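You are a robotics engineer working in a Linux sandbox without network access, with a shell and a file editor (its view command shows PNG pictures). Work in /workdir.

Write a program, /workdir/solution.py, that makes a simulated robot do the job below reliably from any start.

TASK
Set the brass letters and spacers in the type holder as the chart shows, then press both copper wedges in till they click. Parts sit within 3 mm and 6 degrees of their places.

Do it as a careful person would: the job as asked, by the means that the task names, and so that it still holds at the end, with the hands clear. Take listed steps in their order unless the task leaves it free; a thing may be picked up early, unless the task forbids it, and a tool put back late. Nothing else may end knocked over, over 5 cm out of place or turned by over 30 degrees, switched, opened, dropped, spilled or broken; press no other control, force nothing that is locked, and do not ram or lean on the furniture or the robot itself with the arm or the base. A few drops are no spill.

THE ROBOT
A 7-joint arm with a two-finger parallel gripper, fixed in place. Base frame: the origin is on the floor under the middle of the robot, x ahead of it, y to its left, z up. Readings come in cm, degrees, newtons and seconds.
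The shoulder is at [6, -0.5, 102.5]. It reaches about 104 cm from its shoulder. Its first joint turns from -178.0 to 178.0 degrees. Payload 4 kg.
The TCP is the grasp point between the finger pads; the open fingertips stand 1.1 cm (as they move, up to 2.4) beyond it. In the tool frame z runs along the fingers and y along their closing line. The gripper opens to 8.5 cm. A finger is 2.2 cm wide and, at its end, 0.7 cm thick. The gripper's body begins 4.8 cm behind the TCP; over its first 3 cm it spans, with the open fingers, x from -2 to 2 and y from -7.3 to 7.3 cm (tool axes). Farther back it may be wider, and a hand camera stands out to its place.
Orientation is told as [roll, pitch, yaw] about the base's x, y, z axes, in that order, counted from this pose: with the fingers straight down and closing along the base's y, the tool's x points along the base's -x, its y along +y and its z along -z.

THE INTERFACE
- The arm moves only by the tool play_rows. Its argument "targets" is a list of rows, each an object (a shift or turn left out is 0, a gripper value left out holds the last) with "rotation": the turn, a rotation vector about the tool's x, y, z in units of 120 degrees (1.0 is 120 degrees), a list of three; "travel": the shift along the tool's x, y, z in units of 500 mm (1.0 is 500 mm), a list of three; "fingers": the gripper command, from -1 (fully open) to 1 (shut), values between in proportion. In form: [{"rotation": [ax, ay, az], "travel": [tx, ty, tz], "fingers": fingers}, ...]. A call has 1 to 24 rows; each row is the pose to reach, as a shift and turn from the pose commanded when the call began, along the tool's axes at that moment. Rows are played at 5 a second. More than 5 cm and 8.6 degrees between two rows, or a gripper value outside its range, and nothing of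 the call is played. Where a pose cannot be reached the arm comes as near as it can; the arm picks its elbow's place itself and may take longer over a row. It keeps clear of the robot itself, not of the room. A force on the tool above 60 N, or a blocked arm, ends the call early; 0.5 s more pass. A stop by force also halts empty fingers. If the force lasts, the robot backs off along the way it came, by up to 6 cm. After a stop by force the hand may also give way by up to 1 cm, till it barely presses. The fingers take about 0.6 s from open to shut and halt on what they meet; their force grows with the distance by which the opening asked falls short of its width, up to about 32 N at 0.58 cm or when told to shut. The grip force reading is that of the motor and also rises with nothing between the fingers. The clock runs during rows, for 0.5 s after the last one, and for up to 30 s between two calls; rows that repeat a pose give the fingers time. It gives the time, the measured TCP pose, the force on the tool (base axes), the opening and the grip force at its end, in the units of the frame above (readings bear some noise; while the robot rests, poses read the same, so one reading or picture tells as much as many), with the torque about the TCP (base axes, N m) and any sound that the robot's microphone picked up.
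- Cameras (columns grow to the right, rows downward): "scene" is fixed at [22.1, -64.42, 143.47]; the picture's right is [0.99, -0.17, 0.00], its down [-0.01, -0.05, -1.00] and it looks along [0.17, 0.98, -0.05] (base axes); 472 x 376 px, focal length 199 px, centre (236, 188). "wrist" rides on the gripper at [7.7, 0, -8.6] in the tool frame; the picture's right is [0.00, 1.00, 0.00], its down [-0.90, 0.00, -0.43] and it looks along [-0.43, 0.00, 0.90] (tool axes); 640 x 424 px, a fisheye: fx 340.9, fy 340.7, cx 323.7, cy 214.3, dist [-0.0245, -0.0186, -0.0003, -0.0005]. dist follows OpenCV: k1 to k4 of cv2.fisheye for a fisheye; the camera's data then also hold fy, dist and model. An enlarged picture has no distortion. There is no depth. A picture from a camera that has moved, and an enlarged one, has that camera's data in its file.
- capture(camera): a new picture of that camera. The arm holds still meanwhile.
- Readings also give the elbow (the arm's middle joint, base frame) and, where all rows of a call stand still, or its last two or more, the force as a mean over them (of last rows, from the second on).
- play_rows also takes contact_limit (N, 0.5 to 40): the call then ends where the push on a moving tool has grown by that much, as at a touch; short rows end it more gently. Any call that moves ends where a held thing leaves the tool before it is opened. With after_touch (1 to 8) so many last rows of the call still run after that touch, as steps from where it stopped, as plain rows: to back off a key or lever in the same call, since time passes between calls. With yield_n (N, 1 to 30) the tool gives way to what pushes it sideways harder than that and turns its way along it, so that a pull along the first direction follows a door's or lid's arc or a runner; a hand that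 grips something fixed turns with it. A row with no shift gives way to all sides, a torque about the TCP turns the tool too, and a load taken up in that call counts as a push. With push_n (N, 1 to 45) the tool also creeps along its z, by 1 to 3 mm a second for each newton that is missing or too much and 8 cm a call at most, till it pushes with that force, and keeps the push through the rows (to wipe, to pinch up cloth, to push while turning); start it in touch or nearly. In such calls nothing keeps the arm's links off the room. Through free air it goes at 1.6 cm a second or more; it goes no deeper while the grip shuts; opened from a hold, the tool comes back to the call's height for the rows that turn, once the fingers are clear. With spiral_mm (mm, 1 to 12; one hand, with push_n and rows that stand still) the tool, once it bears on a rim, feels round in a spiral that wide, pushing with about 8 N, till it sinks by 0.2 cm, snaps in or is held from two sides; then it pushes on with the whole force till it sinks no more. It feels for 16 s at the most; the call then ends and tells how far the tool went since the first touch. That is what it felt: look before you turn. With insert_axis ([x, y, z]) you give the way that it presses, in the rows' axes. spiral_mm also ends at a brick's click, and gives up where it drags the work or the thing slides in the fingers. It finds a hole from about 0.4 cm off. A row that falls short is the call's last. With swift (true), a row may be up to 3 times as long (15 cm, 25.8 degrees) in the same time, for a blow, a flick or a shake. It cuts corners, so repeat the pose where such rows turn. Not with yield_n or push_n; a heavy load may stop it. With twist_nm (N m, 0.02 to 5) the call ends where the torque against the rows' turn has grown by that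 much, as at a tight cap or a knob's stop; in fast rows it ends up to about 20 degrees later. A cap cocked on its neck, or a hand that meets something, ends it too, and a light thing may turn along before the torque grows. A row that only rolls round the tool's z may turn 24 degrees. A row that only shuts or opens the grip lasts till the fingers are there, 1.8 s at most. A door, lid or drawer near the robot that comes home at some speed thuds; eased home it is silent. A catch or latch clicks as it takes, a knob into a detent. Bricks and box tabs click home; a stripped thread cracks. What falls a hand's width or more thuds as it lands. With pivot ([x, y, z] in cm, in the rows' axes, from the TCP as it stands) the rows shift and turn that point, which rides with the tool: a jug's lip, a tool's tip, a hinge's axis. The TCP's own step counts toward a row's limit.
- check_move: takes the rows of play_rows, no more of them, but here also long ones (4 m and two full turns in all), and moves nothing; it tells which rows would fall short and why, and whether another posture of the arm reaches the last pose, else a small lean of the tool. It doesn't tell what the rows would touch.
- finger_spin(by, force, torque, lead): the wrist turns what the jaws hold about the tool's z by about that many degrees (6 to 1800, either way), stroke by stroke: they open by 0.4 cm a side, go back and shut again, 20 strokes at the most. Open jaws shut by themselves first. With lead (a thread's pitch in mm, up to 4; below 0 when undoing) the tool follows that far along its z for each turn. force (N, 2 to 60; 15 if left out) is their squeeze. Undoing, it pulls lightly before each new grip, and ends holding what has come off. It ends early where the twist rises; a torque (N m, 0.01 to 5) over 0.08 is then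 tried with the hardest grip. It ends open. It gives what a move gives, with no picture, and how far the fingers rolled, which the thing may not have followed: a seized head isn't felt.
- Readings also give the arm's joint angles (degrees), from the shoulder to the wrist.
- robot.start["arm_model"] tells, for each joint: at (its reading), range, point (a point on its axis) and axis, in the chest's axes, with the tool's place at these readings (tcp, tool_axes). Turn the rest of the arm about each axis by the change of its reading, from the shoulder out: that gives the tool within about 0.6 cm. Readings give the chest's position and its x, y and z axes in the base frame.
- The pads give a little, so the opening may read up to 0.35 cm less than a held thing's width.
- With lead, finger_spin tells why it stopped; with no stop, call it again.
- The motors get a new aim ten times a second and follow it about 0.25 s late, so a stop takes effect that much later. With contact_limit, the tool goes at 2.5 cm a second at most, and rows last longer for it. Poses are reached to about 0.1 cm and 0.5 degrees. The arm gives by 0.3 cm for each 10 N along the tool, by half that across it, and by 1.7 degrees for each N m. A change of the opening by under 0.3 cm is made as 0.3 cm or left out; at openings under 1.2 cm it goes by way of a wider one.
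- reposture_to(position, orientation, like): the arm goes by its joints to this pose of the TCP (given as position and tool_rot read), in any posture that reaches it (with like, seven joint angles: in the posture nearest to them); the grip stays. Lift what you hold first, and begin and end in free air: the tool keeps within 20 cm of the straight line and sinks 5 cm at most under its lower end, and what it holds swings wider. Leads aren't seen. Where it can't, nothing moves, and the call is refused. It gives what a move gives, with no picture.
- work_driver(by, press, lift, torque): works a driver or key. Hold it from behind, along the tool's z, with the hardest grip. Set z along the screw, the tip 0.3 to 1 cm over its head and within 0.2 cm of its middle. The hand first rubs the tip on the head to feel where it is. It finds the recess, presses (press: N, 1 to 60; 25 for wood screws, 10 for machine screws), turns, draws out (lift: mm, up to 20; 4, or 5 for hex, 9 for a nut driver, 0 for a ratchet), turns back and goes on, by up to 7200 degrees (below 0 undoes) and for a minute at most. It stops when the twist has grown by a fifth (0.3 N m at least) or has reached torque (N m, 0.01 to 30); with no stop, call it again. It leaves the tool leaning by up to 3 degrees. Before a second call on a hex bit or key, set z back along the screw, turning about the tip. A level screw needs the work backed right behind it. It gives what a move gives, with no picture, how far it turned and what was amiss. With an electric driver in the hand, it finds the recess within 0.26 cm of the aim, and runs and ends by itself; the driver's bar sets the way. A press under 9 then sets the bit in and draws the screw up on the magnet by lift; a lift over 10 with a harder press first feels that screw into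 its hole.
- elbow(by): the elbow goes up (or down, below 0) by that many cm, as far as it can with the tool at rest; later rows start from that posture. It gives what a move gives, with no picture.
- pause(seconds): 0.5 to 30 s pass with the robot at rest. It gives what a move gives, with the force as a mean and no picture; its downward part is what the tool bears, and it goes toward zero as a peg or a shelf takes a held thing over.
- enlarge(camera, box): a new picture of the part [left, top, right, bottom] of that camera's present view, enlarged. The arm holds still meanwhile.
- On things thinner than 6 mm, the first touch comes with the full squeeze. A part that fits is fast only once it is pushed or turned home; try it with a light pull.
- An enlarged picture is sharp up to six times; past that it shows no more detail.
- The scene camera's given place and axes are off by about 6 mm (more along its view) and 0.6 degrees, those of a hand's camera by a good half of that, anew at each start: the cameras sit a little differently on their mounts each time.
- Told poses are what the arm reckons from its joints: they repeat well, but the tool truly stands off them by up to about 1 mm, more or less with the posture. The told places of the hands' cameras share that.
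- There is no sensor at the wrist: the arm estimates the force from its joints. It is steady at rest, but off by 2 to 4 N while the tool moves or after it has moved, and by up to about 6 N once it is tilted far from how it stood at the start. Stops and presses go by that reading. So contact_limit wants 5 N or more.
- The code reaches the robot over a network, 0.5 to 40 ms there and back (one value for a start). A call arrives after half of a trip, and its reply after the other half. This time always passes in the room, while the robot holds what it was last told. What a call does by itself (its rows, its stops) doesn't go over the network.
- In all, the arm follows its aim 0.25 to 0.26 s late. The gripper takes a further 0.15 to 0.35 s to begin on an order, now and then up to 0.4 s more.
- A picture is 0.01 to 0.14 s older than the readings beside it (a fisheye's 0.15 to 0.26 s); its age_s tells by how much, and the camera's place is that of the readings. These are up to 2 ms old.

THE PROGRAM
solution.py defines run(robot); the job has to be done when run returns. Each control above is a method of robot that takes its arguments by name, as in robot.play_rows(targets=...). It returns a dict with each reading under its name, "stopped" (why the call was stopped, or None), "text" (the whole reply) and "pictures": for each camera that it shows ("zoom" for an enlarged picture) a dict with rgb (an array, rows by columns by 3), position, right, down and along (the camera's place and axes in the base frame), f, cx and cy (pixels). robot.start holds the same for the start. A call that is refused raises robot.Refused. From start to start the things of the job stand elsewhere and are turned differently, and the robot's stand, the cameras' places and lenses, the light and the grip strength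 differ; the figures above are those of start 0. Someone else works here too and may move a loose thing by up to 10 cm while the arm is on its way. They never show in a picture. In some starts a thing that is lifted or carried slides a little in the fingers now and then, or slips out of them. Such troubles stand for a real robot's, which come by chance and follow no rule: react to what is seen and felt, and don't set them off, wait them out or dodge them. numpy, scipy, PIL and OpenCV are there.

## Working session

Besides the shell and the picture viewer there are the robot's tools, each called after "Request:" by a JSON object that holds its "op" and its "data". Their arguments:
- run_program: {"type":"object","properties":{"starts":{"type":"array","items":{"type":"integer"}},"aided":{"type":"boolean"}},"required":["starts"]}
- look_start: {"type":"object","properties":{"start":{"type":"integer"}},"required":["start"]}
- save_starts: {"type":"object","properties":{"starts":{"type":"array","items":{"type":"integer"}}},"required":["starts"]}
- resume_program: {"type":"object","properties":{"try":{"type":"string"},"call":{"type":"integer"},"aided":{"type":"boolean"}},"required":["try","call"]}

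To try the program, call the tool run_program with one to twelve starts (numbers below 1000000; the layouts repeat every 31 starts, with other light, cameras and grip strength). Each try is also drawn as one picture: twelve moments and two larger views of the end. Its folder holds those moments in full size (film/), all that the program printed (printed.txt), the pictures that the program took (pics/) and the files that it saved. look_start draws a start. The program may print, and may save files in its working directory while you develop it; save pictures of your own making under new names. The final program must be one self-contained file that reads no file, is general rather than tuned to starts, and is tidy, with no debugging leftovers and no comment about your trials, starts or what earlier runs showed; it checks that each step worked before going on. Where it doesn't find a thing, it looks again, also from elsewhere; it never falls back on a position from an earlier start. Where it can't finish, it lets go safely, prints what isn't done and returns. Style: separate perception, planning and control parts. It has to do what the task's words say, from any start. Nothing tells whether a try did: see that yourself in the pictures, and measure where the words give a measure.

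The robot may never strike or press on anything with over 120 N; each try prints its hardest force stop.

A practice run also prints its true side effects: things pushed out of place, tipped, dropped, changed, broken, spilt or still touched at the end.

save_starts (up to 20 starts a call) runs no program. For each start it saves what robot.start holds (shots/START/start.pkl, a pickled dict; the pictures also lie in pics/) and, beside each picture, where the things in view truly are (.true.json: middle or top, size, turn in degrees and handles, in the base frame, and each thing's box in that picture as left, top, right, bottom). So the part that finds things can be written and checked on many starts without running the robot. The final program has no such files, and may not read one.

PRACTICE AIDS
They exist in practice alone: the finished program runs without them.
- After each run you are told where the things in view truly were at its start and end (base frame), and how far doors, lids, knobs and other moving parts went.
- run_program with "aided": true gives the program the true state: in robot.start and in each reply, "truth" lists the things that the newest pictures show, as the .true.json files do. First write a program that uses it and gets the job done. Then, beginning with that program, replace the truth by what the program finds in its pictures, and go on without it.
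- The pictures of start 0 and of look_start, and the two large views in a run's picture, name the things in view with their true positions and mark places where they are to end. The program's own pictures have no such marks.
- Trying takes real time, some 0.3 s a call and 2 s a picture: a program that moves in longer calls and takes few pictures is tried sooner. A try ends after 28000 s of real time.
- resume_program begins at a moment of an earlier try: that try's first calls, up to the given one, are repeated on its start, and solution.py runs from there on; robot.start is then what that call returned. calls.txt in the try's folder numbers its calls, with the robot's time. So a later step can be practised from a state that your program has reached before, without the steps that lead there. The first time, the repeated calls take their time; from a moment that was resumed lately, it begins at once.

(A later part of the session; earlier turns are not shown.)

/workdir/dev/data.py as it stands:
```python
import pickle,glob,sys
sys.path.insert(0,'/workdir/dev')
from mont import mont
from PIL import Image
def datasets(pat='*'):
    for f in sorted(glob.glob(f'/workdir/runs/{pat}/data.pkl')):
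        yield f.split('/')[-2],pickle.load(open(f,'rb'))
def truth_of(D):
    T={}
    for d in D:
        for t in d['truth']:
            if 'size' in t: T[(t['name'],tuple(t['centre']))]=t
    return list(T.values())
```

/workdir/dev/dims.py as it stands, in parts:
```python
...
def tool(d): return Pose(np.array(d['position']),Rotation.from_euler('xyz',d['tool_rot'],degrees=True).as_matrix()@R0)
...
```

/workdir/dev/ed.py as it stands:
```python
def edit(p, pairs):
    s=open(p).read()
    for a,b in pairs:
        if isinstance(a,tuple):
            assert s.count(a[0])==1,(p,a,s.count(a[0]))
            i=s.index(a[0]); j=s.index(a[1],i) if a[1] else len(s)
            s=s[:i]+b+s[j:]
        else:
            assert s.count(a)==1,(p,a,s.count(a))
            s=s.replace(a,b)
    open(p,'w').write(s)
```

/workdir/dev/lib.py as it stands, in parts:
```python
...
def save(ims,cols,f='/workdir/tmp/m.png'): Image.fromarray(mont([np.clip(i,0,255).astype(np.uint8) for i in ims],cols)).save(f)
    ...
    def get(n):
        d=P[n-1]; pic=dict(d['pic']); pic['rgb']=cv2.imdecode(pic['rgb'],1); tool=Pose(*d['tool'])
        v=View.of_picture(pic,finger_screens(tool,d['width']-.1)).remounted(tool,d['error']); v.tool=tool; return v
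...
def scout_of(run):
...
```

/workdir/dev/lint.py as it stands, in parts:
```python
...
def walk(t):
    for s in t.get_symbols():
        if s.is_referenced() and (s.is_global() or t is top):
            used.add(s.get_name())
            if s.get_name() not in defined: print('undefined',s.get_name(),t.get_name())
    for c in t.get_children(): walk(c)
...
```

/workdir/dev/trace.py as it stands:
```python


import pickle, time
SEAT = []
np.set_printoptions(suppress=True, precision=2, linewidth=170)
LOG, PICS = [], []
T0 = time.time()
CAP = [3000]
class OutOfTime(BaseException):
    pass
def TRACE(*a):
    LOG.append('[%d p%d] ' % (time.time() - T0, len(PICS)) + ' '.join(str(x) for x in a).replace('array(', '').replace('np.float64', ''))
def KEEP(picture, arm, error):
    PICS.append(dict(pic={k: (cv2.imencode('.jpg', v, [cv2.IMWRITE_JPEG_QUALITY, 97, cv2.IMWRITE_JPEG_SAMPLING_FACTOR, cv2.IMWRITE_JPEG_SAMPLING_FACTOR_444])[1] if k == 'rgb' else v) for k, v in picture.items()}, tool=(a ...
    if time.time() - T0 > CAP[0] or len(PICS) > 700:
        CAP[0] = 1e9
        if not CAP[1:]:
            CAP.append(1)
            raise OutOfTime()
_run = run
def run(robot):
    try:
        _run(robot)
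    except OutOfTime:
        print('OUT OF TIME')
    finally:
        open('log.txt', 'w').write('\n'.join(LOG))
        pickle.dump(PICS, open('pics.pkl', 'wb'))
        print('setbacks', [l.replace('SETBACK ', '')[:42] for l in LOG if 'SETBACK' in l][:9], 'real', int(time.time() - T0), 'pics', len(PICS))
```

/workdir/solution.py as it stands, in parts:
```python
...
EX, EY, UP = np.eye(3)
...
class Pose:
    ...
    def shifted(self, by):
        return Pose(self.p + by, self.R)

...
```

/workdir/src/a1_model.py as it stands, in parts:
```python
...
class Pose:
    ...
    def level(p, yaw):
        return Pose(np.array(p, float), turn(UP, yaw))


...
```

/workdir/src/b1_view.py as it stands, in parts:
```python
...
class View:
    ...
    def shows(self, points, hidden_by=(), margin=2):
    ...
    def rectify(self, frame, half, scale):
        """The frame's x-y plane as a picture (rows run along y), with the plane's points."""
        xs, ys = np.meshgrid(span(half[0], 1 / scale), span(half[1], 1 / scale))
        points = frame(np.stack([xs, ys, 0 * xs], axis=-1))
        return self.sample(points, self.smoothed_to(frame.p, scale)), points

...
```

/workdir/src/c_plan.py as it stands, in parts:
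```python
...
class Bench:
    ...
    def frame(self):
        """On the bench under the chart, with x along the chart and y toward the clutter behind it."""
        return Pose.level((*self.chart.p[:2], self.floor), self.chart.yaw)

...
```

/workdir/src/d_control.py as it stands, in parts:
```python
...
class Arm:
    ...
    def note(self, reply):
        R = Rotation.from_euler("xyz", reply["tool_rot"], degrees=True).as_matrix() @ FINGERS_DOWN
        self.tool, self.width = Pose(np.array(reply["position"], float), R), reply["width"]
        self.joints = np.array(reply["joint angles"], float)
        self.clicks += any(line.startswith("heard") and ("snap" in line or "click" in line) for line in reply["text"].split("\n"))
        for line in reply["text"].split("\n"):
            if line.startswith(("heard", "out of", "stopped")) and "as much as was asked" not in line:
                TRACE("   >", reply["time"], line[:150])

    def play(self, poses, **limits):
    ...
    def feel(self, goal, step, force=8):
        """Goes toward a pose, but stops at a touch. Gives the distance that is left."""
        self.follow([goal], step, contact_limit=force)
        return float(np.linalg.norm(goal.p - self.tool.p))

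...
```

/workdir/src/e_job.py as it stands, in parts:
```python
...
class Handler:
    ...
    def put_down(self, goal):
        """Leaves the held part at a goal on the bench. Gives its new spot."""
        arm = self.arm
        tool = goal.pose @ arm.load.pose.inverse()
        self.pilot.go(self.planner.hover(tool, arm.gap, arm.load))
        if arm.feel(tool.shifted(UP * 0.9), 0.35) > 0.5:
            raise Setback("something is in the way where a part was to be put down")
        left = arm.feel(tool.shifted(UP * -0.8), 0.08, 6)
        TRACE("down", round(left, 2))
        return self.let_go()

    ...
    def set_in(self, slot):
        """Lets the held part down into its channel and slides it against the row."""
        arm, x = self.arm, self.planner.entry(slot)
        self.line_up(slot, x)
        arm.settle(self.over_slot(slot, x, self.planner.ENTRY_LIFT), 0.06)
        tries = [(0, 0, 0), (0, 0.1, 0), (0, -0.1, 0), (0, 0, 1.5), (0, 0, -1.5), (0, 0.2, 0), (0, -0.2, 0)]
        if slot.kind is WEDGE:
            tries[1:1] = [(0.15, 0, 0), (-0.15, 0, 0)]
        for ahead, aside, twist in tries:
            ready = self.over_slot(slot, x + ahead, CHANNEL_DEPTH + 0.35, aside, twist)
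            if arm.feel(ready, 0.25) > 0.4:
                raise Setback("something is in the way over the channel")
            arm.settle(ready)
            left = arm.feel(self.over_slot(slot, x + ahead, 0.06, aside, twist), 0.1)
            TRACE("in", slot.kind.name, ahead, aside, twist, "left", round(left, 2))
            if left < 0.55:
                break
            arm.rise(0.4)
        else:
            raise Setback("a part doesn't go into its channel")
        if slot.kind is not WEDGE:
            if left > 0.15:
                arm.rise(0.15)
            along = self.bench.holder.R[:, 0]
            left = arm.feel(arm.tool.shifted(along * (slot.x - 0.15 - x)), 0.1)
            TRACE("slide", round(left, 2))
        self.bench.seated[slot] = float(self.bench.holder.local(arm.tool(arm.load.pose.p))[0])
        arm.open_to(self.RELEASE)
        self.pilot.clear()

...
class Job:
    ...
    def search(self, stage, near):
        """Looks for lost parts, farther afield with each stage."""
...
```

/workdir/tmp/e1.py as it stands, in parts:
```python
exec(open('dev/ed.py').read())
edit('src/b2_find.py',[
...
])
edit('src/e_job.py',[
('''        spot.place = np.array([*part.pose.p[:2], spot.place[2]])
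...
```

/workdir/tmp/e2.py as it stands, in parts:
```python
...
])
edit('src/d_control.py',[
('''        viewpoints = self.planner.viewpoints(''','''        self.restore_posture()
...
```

```bash
cd /workdir && cat dev/plan_test.py | head -40; cat dev/lib.py; ls -la runs/022_start131 | head; sed -n 1,12p runs/023_start69/log.txt | cut -c1-250; sed -n 101,112p runs/023_start69/log.txt | cut -c1-220
```

```text
exec(open('/workdir/dev/lib.py').read())
import time
st=pickle.load(open('shots/0/start.pkl','rb')); reach=Reach(st)
KN={k.name.lower():k for k in LETTERS}
def kind_of(n): return SPACER if n=='spacer' else WEDGE if 'wedge' in n else KN[n.split()[1]]
def bench_of(name,D):
    H=true_holder(D); views=[view_of(name,d) for d in D if d['tag']=='survey']; pal=Palette(views[2])
    ch=next(c for v in views[2:]+views if (c:=find_chart(v,pal)))
    b=Bench(H,ch); b.trays=find_trays(views,pal,Pose.level(b.frame((-9,-14,0)),ch.yaw),(53,18),b.floor)
    for t in truth_of(D):
        if t['size'][0]<3:
            k=kind_of(t['name']); R=turn(UP,t['yaw'])@(turn(EY,90) if t['tilt']>45 else np.eye(3))
            p=Part.resting(k,R,t['centre'],t['foot_top_z'][0]); b.spots.append(Spot(np.array([*p.pose.p[:2],89.9]),k.metal,1,p,pending=False))
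    b.borne=[s.place for s in b.spots]
    return b
if __name__=='__main__':
  for name,D in datasets():
    b=bench_of(name,D); pl=Planner(reach,b); out=[]; t0=time.time()
    for s in list(b.spots):
        if s.part.kind.name in 'LO': continue
        slot=Slot(s.part.kind,0,-2.1525); orig=s.part; seq=''
        start=next(pl.viewpoints(b.holder.p,20,[reach.facing(b.holder.p)],(0,50)))
        vp=next(pl.viewpoints(s.place,20,[reach.facing(s.place)+o for o in (0,25,-25,50,-50,80,-80)],(0,48,12,38)),None)
        if vp is None or pl.path(start,reach.joints(start)[0][6],vp,8.5,None) is None: seq+='!view'
        for k in range(4):
            t1=time.time(); m=pl.next_move(s,slot)
            if m is None: seq+='X'; break
            h=pl.hover(m.tool,m.opening)
            if pl.path(start,reach.joints(start)[0][6],h,m.opening,None) is None: seq+='!p1'
            w=round(grip_width(m.load),1); b.spots.remove(s); LO=pl.lift_off(m.tool,w,m.load); b.spots.append(s); h=LO[-1]
            if b.inside(s.place)<4: seq+='<%.0f:%.1f,%.0f>'%(b.inside(s.place),LO[0].p[2]-m.tool.p[2],level_distance(h.p,m.tool.p))
            g=pl.hover(m.tool_for(m.goal),w,m.load) if m.goal else m.tool_for(slot.part_at(b.holder,-3,pl.ENTRY_LIFT))
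            b.spots.remove(s); P=pl.path(h,reach.joints(h)[0][6],g,w,m.load); b.spots.append(s)
            if P is None: seq+='!p2'
            if time.time()-t1>3: seq+='(%.0fs)'%(time.time()-t1)
            if not isinstance(m,Move) or not m.goal: seq+='I'; break
            seq+='%s%d'%('f' if m.goal.upright!=s.part.upright else 'm',round(tool_angles(m.tool)[1])); s.part=m.goal; s.place=m.goal.pose.p
        s.part=orig; s.place=orig.pose.p; out.append(orig.kind.name[0]+':'+seq)
    print(name,len(b.trays),' '.join(out),'%.0fs'%(time.time()-t0))
import sys,glob,pickle; sys.path.insert(0,'/workdir/dev')
from data import *
import numpy as np; np.set_printoptions(suppress=True,precision=3,linewidth=160)
exec(''.join(open(f).read() for f in sorted(glob.glob('/workdir/src/*.py'))+['/workdir/dev/trace.py']))
R0=np.diag([-1.,1,-1])
def tool_of(d): return Pose(np.array(d['position']),Rotation.from_euler('xyz',d['tool_rot'],degrees=True).as_matrix()@R0)
ERRS=pickle.load(open('/workdir/tmp/errs_free.pkl','rb'))
ZOFF={'010_start37':.2,'010_start35':-.18,'010_start42':-.1}
def view_of(name,d,cal=True):
    t=tool_of(d); v=View.of_picture(d['pic'],finger_screens(t,d['width']))
    return v.remounted(t,ERRS[name]) if cal else v
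def true_holder(D):
    h=[t for t in truth_of(D) if t['name']=='type holder'][0]
    H=Pose.level(h['centre'],h['yaw']); return Pose(H([-4.25,0,1]),H.R)
def save(ims,cols,f='/workdir/tmp/m.png'): Image.fromarray(mont([np.clip(i,0,255).astype(np.uint8) for i in ims],cols)).save(f)
def draw(img,view,outline,pose,col=(0,255,0),hidden=()):
    m,px,sp,n=edge_pieces(view,outline,pose,hidden)
    for p,s in zip(px,sp): cv2.line(img,tuple(((p-s*.6)*16).astype(int)),tuple(((p+s*.6)*16).astype(int)),col,1,cv2.LINE_AA,4)
def load_pics(run):
    P=pickle.load(open(f'/workdir/runs/{run}/pics.pkl','rb'))
    def get(n):
        d=P[n-1]; pic=dict(d['pic']); pic['rgb']=cv2.imdecode(pic['rgb'],1); tool=Pose(*d['tool'])
        v=View.of_picture(pic,finger_screens(tool,d['width']-.1)).remounted(tool,d['error']); v.tool=tool; return v
    return get
import re
def scout_of(run):
    get=load_pics(run); L=open(f'/workdir/runs/{run}/log.txt').read().split('\n')
    cal=[l for l in L if '] cal ' in l][-1]; n=[float(x) for x in re.findall(r'-?\d+\.?\d*(?:e-?\d+)?',cal.split('] cal')[1])]
    holder=Pose.level(n[6:9],n[9])
    p0=int(re.search(r'p(\d+)',[l for l in L if '] chart' in l][0]).group(1))
    pal=Palette(get(1)); chart=find_chart(get(p0-1),pal); chart=fit_chart(get(p0),chart)[0]
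    sc=Scout.__new__(Scout); sc.bench=Bench(holder,chart); sc.palette=pal
    return sc,get,L
total 20796
drwxr-xr-x  2 agent agent     4096 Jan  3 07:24 .
drwxr-xr-x 70 agent agent     4096 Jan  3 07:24 ..
-rw-r--r--  1 agent agent    12492 Jan  1  1970 calls.txt
-rw-r--r--  1 agent agent  1439620 Jan  1  1970 film.png
-rw-r--r--  1 agent agent    13606 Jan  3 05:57 log.txt
-rw-r--r--  1 agent agent 19681056 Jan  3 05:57 pics.pkl
-rw-r--r--  1 agent agent      123 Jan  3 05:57 printed.txt
-rw-r--r--  1 agent agent   125437 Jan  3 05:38 solution.py
[11 p2] reposture [107.8 -10.9  64.2 132.8 -26.4  17.8  50.5] [ 36.29  -2.86   0.   131.26 -52.44  25.79  75.33]
[45 p8] cal [ 0.04 -0.14  0.07] [0.01 0.04 0.11] [33.49 37.65 90.47] -92.8
[56 p9] holder 0.89 [0.03 0.01 0.  ] 0.0
[62 p9] touch 0.03
[74 p9] cal [ 0.04 -0.13  0.03] [0.03 0.06 0.12] [33.51 37.62 90.5 ] -92.8
[85 p11] chart [['s', 'D', 'N', 'A', 'H', 's', 'w'], ['s', 'E', 'D', 'A', 'M', 's', 'w']]
[104 p17] trays [([ 23.17, -15.33,   0.  ]), 135), ([-29.33, -15.33,   0.  ]), 135)]
[104 p17] spots c0.73(34,-4) s0.75(30,-15) b0.72(30,-4) b0.78(9,-9) b0.72(18,-11) b0.53(11,-21) s0.56(19,-26) b0.84(9,-14) c0.81(-21,-2) b0.76(-24,-15) b0.70(-20,-26) b0.74(-26,-3) s0.73(-39,-2) b0.43(-45,-24) b0.30(-40,-17)
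[109 p19] exam brass 0.43 [-46.4 -23.8   1.4] ('E', [ 1.23, 59.38, 89.6 ]), (1.0), -123) 0.89 False
[113 p21] exam brass 0.74 [-41.47 -16.79   1.4 ] ('D', [ 9.77, 60.61, 89.6 ]), (1.0), 35) 0.85 False
[117 p23] exam steel 0.73 [-38.4  -2.2   1.4] ('spacer', [21.83, 69.19, 89.5 ]), (-1.0), 7) 0.83 False
[117 p23]   head -0.26
[501 p87] INJECT corner spacer [ 8.4  -2.33  0.  ]
[503 p87] SETBACK a part slipped out of the fingers
[511 p89] holder 0.86 [ 0.02 -0.02  0.  ] 0.0
[511 p89] seat sp 0.80 -0.00 +0.01 | D 0.84 +0.00 +0.00 | N 0.91 +0.04 +0.06 | A 0.91 +0.03 +0.06 | H 0.92 +0.01 +0.06 | sp 0.93 +0.04 -0.03 | we 0.68 -0.20 +0.37 | sp 0.44 +0.25 -0.41
[517 p91] exam steel 0.52 [ -4.06 -24.08   1.4 ] ('spacer', [30.91, 29.61, 89.5 ]), (1.0), 86) 0.89 False
[517 p91]   head 0.27
[517 p91] reposture [ 13.4  22.3 -52.7  98.6  19.4  68.7  33.9] [51.78 14.47  0.   99.76  0.39 65.79 53.16]
[526 p91] no move spacer [30.91 29.61 89.5 ]
[536 p93] gone steel [ 14.36 -28.69   1.4 ] 0.58
[542 p95] exam steel 0.52 [ 35.86 -13.25   1.4 ] ('spacer', [66.49,  8.91, 89.5 ]), (1.0), 28) 0.85 False
[542 p95]   head 0.29
[547 p95] no move spacer [30.91 29.61 89.5 ]
```

```bash
cd /workdir && sed -n 131,152p runs/023_start69/log.txt | cut -c1-220; echo; sed -n 205,217p runs/023_start69/log.txt | cut -c1-220; echo; sed -n 240,251p runs/023_start69/log.txt | cut -c1-220
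```

```text
[642 p104] INJECT D [ 5.29 -1.08  0.  ]
[644 p104] SETBACK a part slipped out of the fingers
[650 p105] reposture [ 93.9 -13.7  51.4 116.9  -8.5  47.3  39.7] [ 30.9   -6.36   0.   115.53 -26.96  52.11  58.59]
[655 p106] holder 0.84 [ 0.01 -0.02  0.  ] 0.0
[655 p106] seat sp 0.81 -0.00 +0.02 | D 0.84 +0.00 -0.00 | N 0.92 +0.04 +0.06 | A 0.92 +0.03 +0.06 | H 0.92 +0.01 +0.06 | sp 0.93 +0.04 -0.03 | we 0.69 -0.20 +0.36 | sp 0.84 -0.00 -0.03 | E 0.78 +0.04 +0.00 | D 0.31 -0.0
[666 p108] exam1 brass 0.67 [ -4.74 -21.11   1.4 ] 0.82
[702 p110]   tumbled D [32.13 32.32 91.46] [-0.01  1.    0.01] 0.84
[705 p110] exam brass 0.67 [ -5.74 -21.71   1.4 ] ('D', [32.16, 32.32, 91.4 ]), (0.0), -98) 0.84 False
[705 p110]   head 0.33
[705 p110] move D [32.16 32.32 91.4 ] open 3.1 [ -8. -33.] ([42.3 , 29.91, 89.6 ]), [-51.,  57.]))
[726 p111] track D 0.9 1.0 True
[743 p111] down 0.78
[750 p112] holder 0.87 [0.01 0.01 0.  ] -0.0
[750 p112] seat sp 0.81 -0.00 +0.02 | D 0.83 +0.00 -0.00 | N 0.92 +0.04 +0.06 | A 0.92 +0.03 +0.06 | H 0.92 +0.01 +0.06 | sp 0.93 +0.04 -0.03 | we 0.68 -0.20 +0.36 | sp 0.84 -0.00 -0.03 | E 0.77 -0.02 +0.00 | D 0.31 -0.0
[754 p114] exam brass 1.0 [  3.8  -15.35   1.4 ] ('D', [42.27, 29.85, 89.6 ]), (1.0), -141) 0.85 False
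[754 p114] move D [42.27 29.85 89.6 ] open 3.4 [-141.   -0.] None
[757 p115] track D 0.83 0.65 True
[760 p115] width 0.0
[761 p115] SETBACK the fingers didn't close on the part
[765 p116] gone brass [  4.02 -15.56   1.4 ] 1.0
[768 p118] exam brass 0.55 [ 1.02 -7.56  1.4 ] ('D', [45.86, 37.37, 89.59]), (1.0), -130) 0.86 False
[768 p118] move D [45.86 37.37 89.59] open 3.4 [-130.   -0.] None

[1118 p187]   head 0.16
[1127 p188]   head 0.35
[1135 p190] exam brass 0.82 [ 17.82 -10.88   1.4 ] ('L', [55.35, 23.61, 90.1 ]), (1.0), -49) 0.89 False
[1135 p190] reposture [ -2.4  51.7 -71.9  66.1  48.5  91.5  53. ] [26.66 34.67  0.   67.55  0.13 77.49 84.31]
[1144 p192] exam1 steel 0.53 [ -4.04 -23.79   1.4 ] 0.81
[1157 p194]   tumbled spacer [30.83 30.02 90.24] [0.93 0.36 0.03] 0.65
[1157 p194] exam steel 0.53 [ -5.64 -22.99   1.4 ] ('spacer', [30.83, 30.02, 90.24]), (0.0), 85) 0.65 True
[1170 p197] exam1 steel 0.4 [ -7.58 -22.55   1.4 ] 0.62
[1173 p198] gone steel [ -7.58 -22.55   1.4 ] 0.4
[1175 p198] move spacer [30.83 30.02 90.24] open 3.7 [85. -0.] ([42.3 , 29.91, 89.2 ]), [-51.,  21.]))
[1181 p199] track spacer 0.59 0.62 True
[1181 p199] SETBACK a part is no longer where it was
[1188 p201] exam steel 0.53 [ -3.98 -24.15   1.4 ] ('spacer', [30.91, 29.59, 89.5 ]), (1.0), 86) 0.88 False

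[1391 p247] exam brass 0.82 [ 17.67 -10.7    1.4 ] ('L', [55.32, 23.67, 90.1 ]), (1.0), -49) 0.91 False
[1391 p247] reposture [ -0.8  50.4 -66.   63.5  44.7  90.2  -3.4] [26.01 36.16  0.   65.02  0.   78.82 24.69]
[1399 p249] exam1 steel 0.53 [ -4.05 -23.79   1.4 ] 0.84
[1412 p251]   tumbled spacer [30.83 30.02 90.2 ] [ 0.93 -0.36 -0.02] 0.67
[1412 p251] exam steel 0.53 [ -5.65 -22.99   1.4 ] ('spacer', [30.83, 30.02, 90.2 ]), (-0.0), -95) 0.67 True
[1426 p254] exam1 steel 0.4 [ -7.58 -22.54   1.4 ] 0.61
[1429 p255] gone steel [ -7.58 -22.54   1.4 ] 0.4
[1430 p255] move spacer [30.83 30.02 90.2 ] open 3.6 [-94.  -0.] ([42.3 , 29.91, 89.2 ]), [-51., -21.]))
[1434 p256] track spacer 0.58 0.86 True
[1439 p256] width 0.0
[1440 p256] SETBACK the fingers didn't close on the part
[1445 p258] exam steel 0.53 [ -3.98 -24.14   1.4 ] ('spacer', [30.9 , 29.59, 89.5 ]), (1.0), 86) 0.88 False
```

```bash
cd /workdir && cat > dev/edge_test.py <<'E'
exec(open('/workdir/dev/lib.py').read())
ims=[]
for n in range(125,136):
    run='022_start%d'%n
    try: sc,get,L=scout_of(run)
    except Exception as e: print(run,e); continue
    b=sc.bench
    p1=int(re.search(r'p(\d+)',[l for l in L if '] trays' in l][0]).group(1)); p0=int(re.search(r'p(\d+)',[l for l in L if '] chart' in l][0]).group(1))
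    acc=0;w=1e-6
    F=Pose.level(b.frame((-9,-18,0)),b.chart.yaw)
    for k in range(p0+1,p1+1):
        v=get(k); rgb,pts=v.rectify(F,(70,30),4); s=v.camera.p-pts
        st=v.shows(pts)*(s[...,2]/np.linalg.norm(s,axis=-1))**8
        acc=acc+st[...,None]*rgb; w=w+st
    im=np.ascontiguousarray((acc/w[...,None]))
    for y in (-26,-32): cv2.line(im,(0,int((y+48)*4)),(560,int((y+48)*4)),(255,0,0),1)
    ims.append(im[::-1])
save(ims,3)
E
python3 dev/edge_test.py
```

```text
(no output)
```

View /workdir/tmp/m.png

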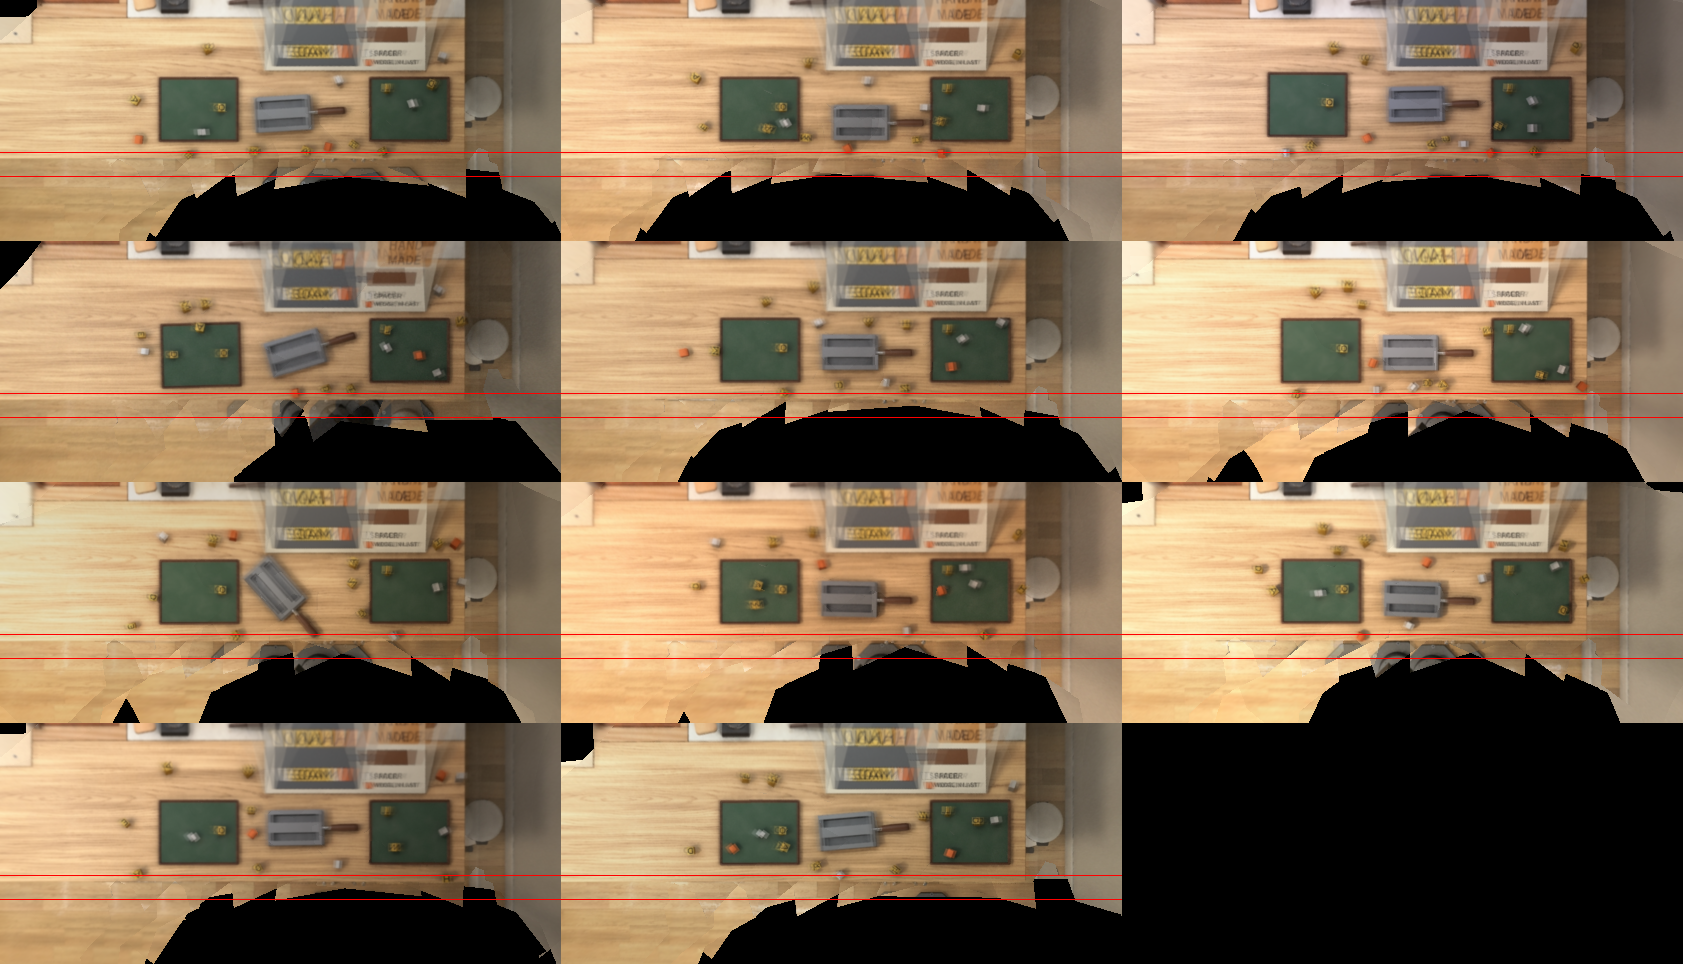

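```bash
cd /workdir && cp -r src tmp/src_v4 && python3 - <<'E'
exec(open('dev/ed.py').read())
edit('src/d_control.py',[('''        for line in reply["text"].split("\\n"):
            if line.startswith(("heard", "out of", "stopped")) and "as much as was asked" not in line:
                TRACE("   >", reply["time"], line[:150])
''','''        HEAR(reply)
''')])
edit('src/e_job.py',[('''        left = arm.feel(tool.shifted(UP * -0.8), 0.08, 6)
        TRACE("down", round(left, 2))
''','''        arm.feel(tool.shifted(UP * -0.8), 0.08, 6)
        TRACE("down", round(arm.tool.p[2] - tool.p[2], 2))
'''),('''            left = arm.feel(arm.tool.shifted(along * (slot.x - 0.15 - x)), 0.1)
            TRACE("slide", round(left, 2))
''','''            arm.feel(arm.tool.shifted(along * (slot.x - 0.15 - x)), 0.1)
''')])
s=open('dev/trace.py').read()
s=s.replace("def KEEP(","""def HEAR(reply):
    for line in reply["text"].split("\\n"):
        if line.startswith(("heard", "out of", "stopped")) and "as much as was asked" not in line:
            TRACE("   >", reply["time"], line[:150])
def KEEP(""")
open('dev/trace.py','w').write(s)
E
cat > dev/clean.py <<'E'
import ast,glob,sys
src=''.join(open(f).read() for f in sorted(glob.glob('/workdir/src/*.py')))
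drop=set()
for n in ast.walk(ast.parse(src)):
    if isinstance(n,ast.Expr) and isinstance(n.value,ast.Call):
        f=n.value.func
        name=f.id if isinstance(f,ast.Name) else f.value.id if isinstance(f,ast.Attribute) and isinstance(f.value,ast.Name) else ''
        if name in ('TRACE','KEEP','SEAT','HEAR'): drop|=set(range(n.lineno,n.end_lineno+1))
out=''.join(l for i,l in enumerate(src.splitlines(True),1) if i not in drop)
ast.parse(out); assert not any(w in out for w in ('TRACE','KEEP','SEAT','HEAR'))
open(sys.argv[1] if len(sys.argv)>1 else '/workdir/solution.py','w').write(out)
E
python3 dev/clean.py tmp/clean.py && python3 dev/lint.py tmp/clean.py; wc -l tmp/clean.py; awk 'length>120' tmp/clean.py | wc -l;  awk 'length>130' tmp/clean.py | wc -l; which black ruff flake8 pyflakes yapf autopep8
```

```text
unused globals ['run']
unknown attrs ['Refused', 'capture', 'enlarge', 'equations', 'fun', 'neighbors', 'play_rows', 'reposture_to', 'simplices', 'start']
unused attrs []
2439 tmp/clean.py
57
7which: no black in (/usr/local/sbin:/usr/local/bin:/usr/sbin:/usr/bin:/sbin:/bin)
which: no ruff in (/usr/local/sbin:/usr/local/bin:/usr/sbin:/usr/bin:/sbin:/bin)
which: no flake8 in (/usr/local/sbin:/usr/local/bin:/usr/sbin:/usr/bin:/sbin:/bin)
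which: no pyflakes in (/usr/local/sbin:/usr/local/bin:/usr/sbin:/usr/bin:/sbin:/bin)
which: no yapf in (/usr/local/sbin:/usr/local/bin:/usr/sbin:/usr/bin:/sbin:/bin)
which: no autopep8 in (/usr/local/sbin:/usr/local/bin:/usr/sbin:/usr/bin:/sbin:/bin)
```

```bash
cd /workdir && for f in src/*.py; do awk -v f=$(basename $f) 'length>120 && !/TRACE|SEAT/ {print f":"NR":"$0}' $f; done
```

```text
a2_things.py:127:    [(*-HOLDER_HALF, *HOLDER_HALF)] + [(*((0, y) - CHANNEL_HALF), *((0, y) + CHANNEL_HALF)) for y in CHANNEL_LINES], 0.66)
b1_view.py:216:    return np.linalg.solve(sum(across) + 1e-3 * np.eye(3), sum(a @ point for a, point in zip(across, points)) + 1e-3 * points[0])
b2_find.py:210:                frames = [Pose(chart(np.array([drawn + kind.width / 2, y, 0]) * CHART_SCALE), chart.R) for kind in LETTERS]
b3_parts.py:51:    """Blobs of a part's size that stand out from their surroundings in a metal's colour, around a frame on the bench."""
b3_parts.py:67:        "steel": (pale * np.where(over_holder, on_holder, on_bench), 1.5 * pale * np.where(over_holder, on_holder, 1.0)),
b3_parts.py:158:    axes = [np.eye(3)[:, order] * (1, 1, np.linalg.det(np.eye(3)[:, order])) for order in itertools.permutations(range(3))]
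b4_check.py:72:    looks_right = glyph_score(view, part) > 0.5 if part.upright and part.kind.strokes else face_share(view, palette, part) > 0.3
b4_check.py:80:        pose, quality = fit_outline([view], part.kind.outline, pose, np.array(freedom), 0.2, axes=tool.R, tolerance=0.025)
b4_check.py:109:        found = search_outline(view.crop(part.pose.p, 2 + play, 25), slot.kind.head_outline, [part.pose], shifts, hidden_by)
b4_check.py:112:        pose, score = fit_outline([view], slot.kind.head_outline, found[0][1], np.array([0.1, 0.1, 0, 0, 0, 1]), 0.1, hidden_by)
c_plan.py:54:        beside_felt = min([(np.abs(tray.local(place)[:2]) - TRAY_HALF + TRAY_RIM_WIDTH / 2).max() for tray in self.trays],
c_plan.py:89:                boxes.append(Box.between((-1.3, -1.3, self.floor), (1.3, 1.3, top), Pose.level((*spot.place[:2], 0), 0)))
c_plan.py:96:        in_channel = (np.abs(x) < CHANNEL_HALF[0]) & (np.abs(np.abs(y) - CHANNEL_LINES[0]) < CHANNEL_HALF[1]) & (z > -CHANNEL_DEPTH)
c_plan.py:114:        """The low and high corner, in the bench's frame, of the rectangle round all that the bench has been seen to bear."""
c_plan.py:115:        things = [holder_boxes(self.holder)[0].corners(), self.chart(grid(CHART_SHEET[::2], CHART_SHEET[1:2])), *self.borne,
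c_plan.py:138:        return sorted(spots, key=lambda spot: (-round(spot.part.pose.p[2] - self.holder.p[2]), -self.holder.local(spot.place)[0]))
c_plan.py:141:        return max([x + slot.kind.width / 2 for slot, x in self.seated.items() if slot.y == y], default=-CHANNEL_HALF[0])
c_plan.py:155:        """Keeps the slots that are locked or were found filled, up to each row's first gap. Gives those that no longer count."""
c_plan.py:186:    """Which tool poses the arm takes with its elbow up and its wrist bent down, away from limits and singular postures."""
c_plan.py:191:        self.shoulder = Pose(np.array(start["chest position"]), np.array(start["chest axes"]).T)((*base[:2], shoulder[2]))
c_plan.py:217:        return bool(np.linalg.norm(wrist) < 71.5 + slack and np.hypot(*wrist[:2]) > 22 - 3 * slack and angles[3] < 135 + 5 * slack
c_plan.py:218:                    and swing < 115 + 15 * slack and 24 - 8 * slack < bend < 110 + 4 * slack and roll < 150 + 12 * slack)
c_plan.py:223:    """A way to take a part: load is the part in the tool's frame, goal where to put it unless it goes into the holder."""
c_plan.py:272:        for share, height in itertools.product((1.0, 0.6) if np.linalg.norm(way) > 1 else (), (0.7, 1.4, 2.1, 2.8, 3.5)):
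c_plan.py:295:        needed = min(1.0, *(obstacles.clearance(self.hover(tool, opening, load), opening, load) - 0.1 for tool in (start, goal)))
c_plan.py:307:        """Heights and points to pass, the best first. A load is kept away from the bench's edges and from other parts."""
c_plan.py:310:        vias = np.vstack([(start + goal) / 2, frame(grid(np.arange(ends.min() - 6, ends.max() + 9, 6), (-7, -12, -17, -22, -27)))])
c_plan.py:315:            risk = loaded * 3 * (ramp(self.bench.inside(places), self.WELL_INSIDE, 1) + ramp(self.bench.apart(places), 3.5, 1.5))
c_plan.py:359:                moves.append((abs(rolls[0] - rolls[1]) + abs(rolls[0]) - 200 * move.opening - 100 * (side == 180), move))
c_plan.py:392:        """The tool's tilts at which its load can rest flat on a floor, each with how upright it then is, from -1 to 1."""
c_plan.py:407:        costs = (0.15 * np.linalg.norm((places - near)[:, :2], axis=1) + 0.05 * np.linalg.norm(places - self.bench.holder.p, axis=1)
c_plan.py:408:                 - np.minimum(free, 5) - np.minimum(inside, self.WELL_INSIDE + 1) + 0.5 * np.maximum(np.abs(radius - 52) - 7, 0))
c_plan.py:423:            if (self.workable(goal.pose @ load.pose.inverse(), grip_width(load), obstacles, load) or 0) > grip_width(load) + 1:
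c_plan.py:447:        footprint = np.vstack([corners, (corners + np.roll(corners, 1, axis=0)) / 2, (corners + np.roll(corners, 2, axis=0)) / 2])
c_plan.py:457:        for (_, way), ahead, spin in itertools.product(sorted(options, key=lambda entry: -entry[0]), (0, 0.4), (0, 180, 90, 270)):
c_plan.py:478:        """What brings a part nearer to its slot: setting it, else turning it up, else putting it where that can be done.
c_plan.py:509:        count = np.ceil(max(np.linalg.norm((end - start)[:3]) / step, np.linalg.norm((end - start)[3:]) / angle_step, 1))
d_control.py:32:        self.clicks += any(line.startswith("heard") and ("snap" in line or "click" in line) for line in reply["text"].split("\n"))
e_job.py:50:        """Finds the camera's mount error from views all round the holder. Gives those views and the holder's pose in them."""
e_job.py:68:        """Fits the mount error again, now that the holder's height is known. It may have been moved since those views."""
e_job.py:111:        hidden_by = [bench.chart_box(), holder_boxes(bench.holder)[1].grown(0.4), *(box.grown(0.5) for box in bench.known_boxes())]
e_job.py:126:            bench.trays = find_trays(views, self.palette, middle, np.ptp(WORK_AREA, axis=0) / 2, bench.floor) or bench.trays
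e_job.py:146:        """Finds out from near by what a spot is and how it rests. Tells whether it is a part; if it is gone, it is forgotten."""
e_job.py:158:                    bench.add_spots([other for other in self.spots_in(wide, spot.place, (10, 10)) if other.strength > 0.35])
e_job.py:171:                       if part and floor in self.bench.floors(part.pose.p, 0.4) and self.bench.has_room_for(spot, part)),
e_job.py:180:        if part is None or part.pose.p[2] - part.half_height < self.bench.floor - 0.3 or not self.bench.has_room_for(spot, part):
e_job.py:183:        floors = [floor for floor in self.bench.floors(part.pose.p, 0.4) if abs(part.pose.p[2] - part.half_height - floor) < 0.25]
e_job.py:191:        """Fits a part to a spot. A poor fit has to agree with an earlier one; a part that may lean takes two sightings."""
e_job.py:194:        fits = self.fit_flat(view, spot, [(spot.place + sight * (floor - bench.floor), floor) for floor in bench.floors(spot.place, 1.2)])
e_job.py:220:        for yaw in sorted(along + np.array([0, 90, 180, 270]), key=lambda yaw: abs(wrap(yaw - facing)) + 90 * ((yaw - along) % 180 > 1))[:3]:
e_job.py:229:        return [spot for spot in self.bench.spots if spot.pending and (near is None or level_distance(spot.place, near) < within)]
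e_job.py:284:        bench.add_spots([spot for spot in self.spots_in(views[-1], bench.holder.p, (9, 7)) if bench.beside_holder(spot.place) < 1.5])
e_job.py:289:        """Looks for a part that fell near a place, from more sides until one more is known. It may have struck others."""
e_job.py:312:        """Brings the shut fingers over a point given in the holder's frame. Gives the tool's pose with their tips there."""
e_job.py:324:        """Goes to a pose over the holder and measures the holder from there. goal gives that pose for the holder as known."""
e_job.py:356:        part = track_part(view, self.scout.palette, spot.part, self.bench.screens(spot)) or (spot.part if trusting else None)
e_job.py:450:        if angle_between(planned.pose.R[:, 2], arm.load.pose.R[:, 2]) > 10 or not (-0.55 < slid[2] < 0.45 and abs(slid[0]) < 0.5):
```

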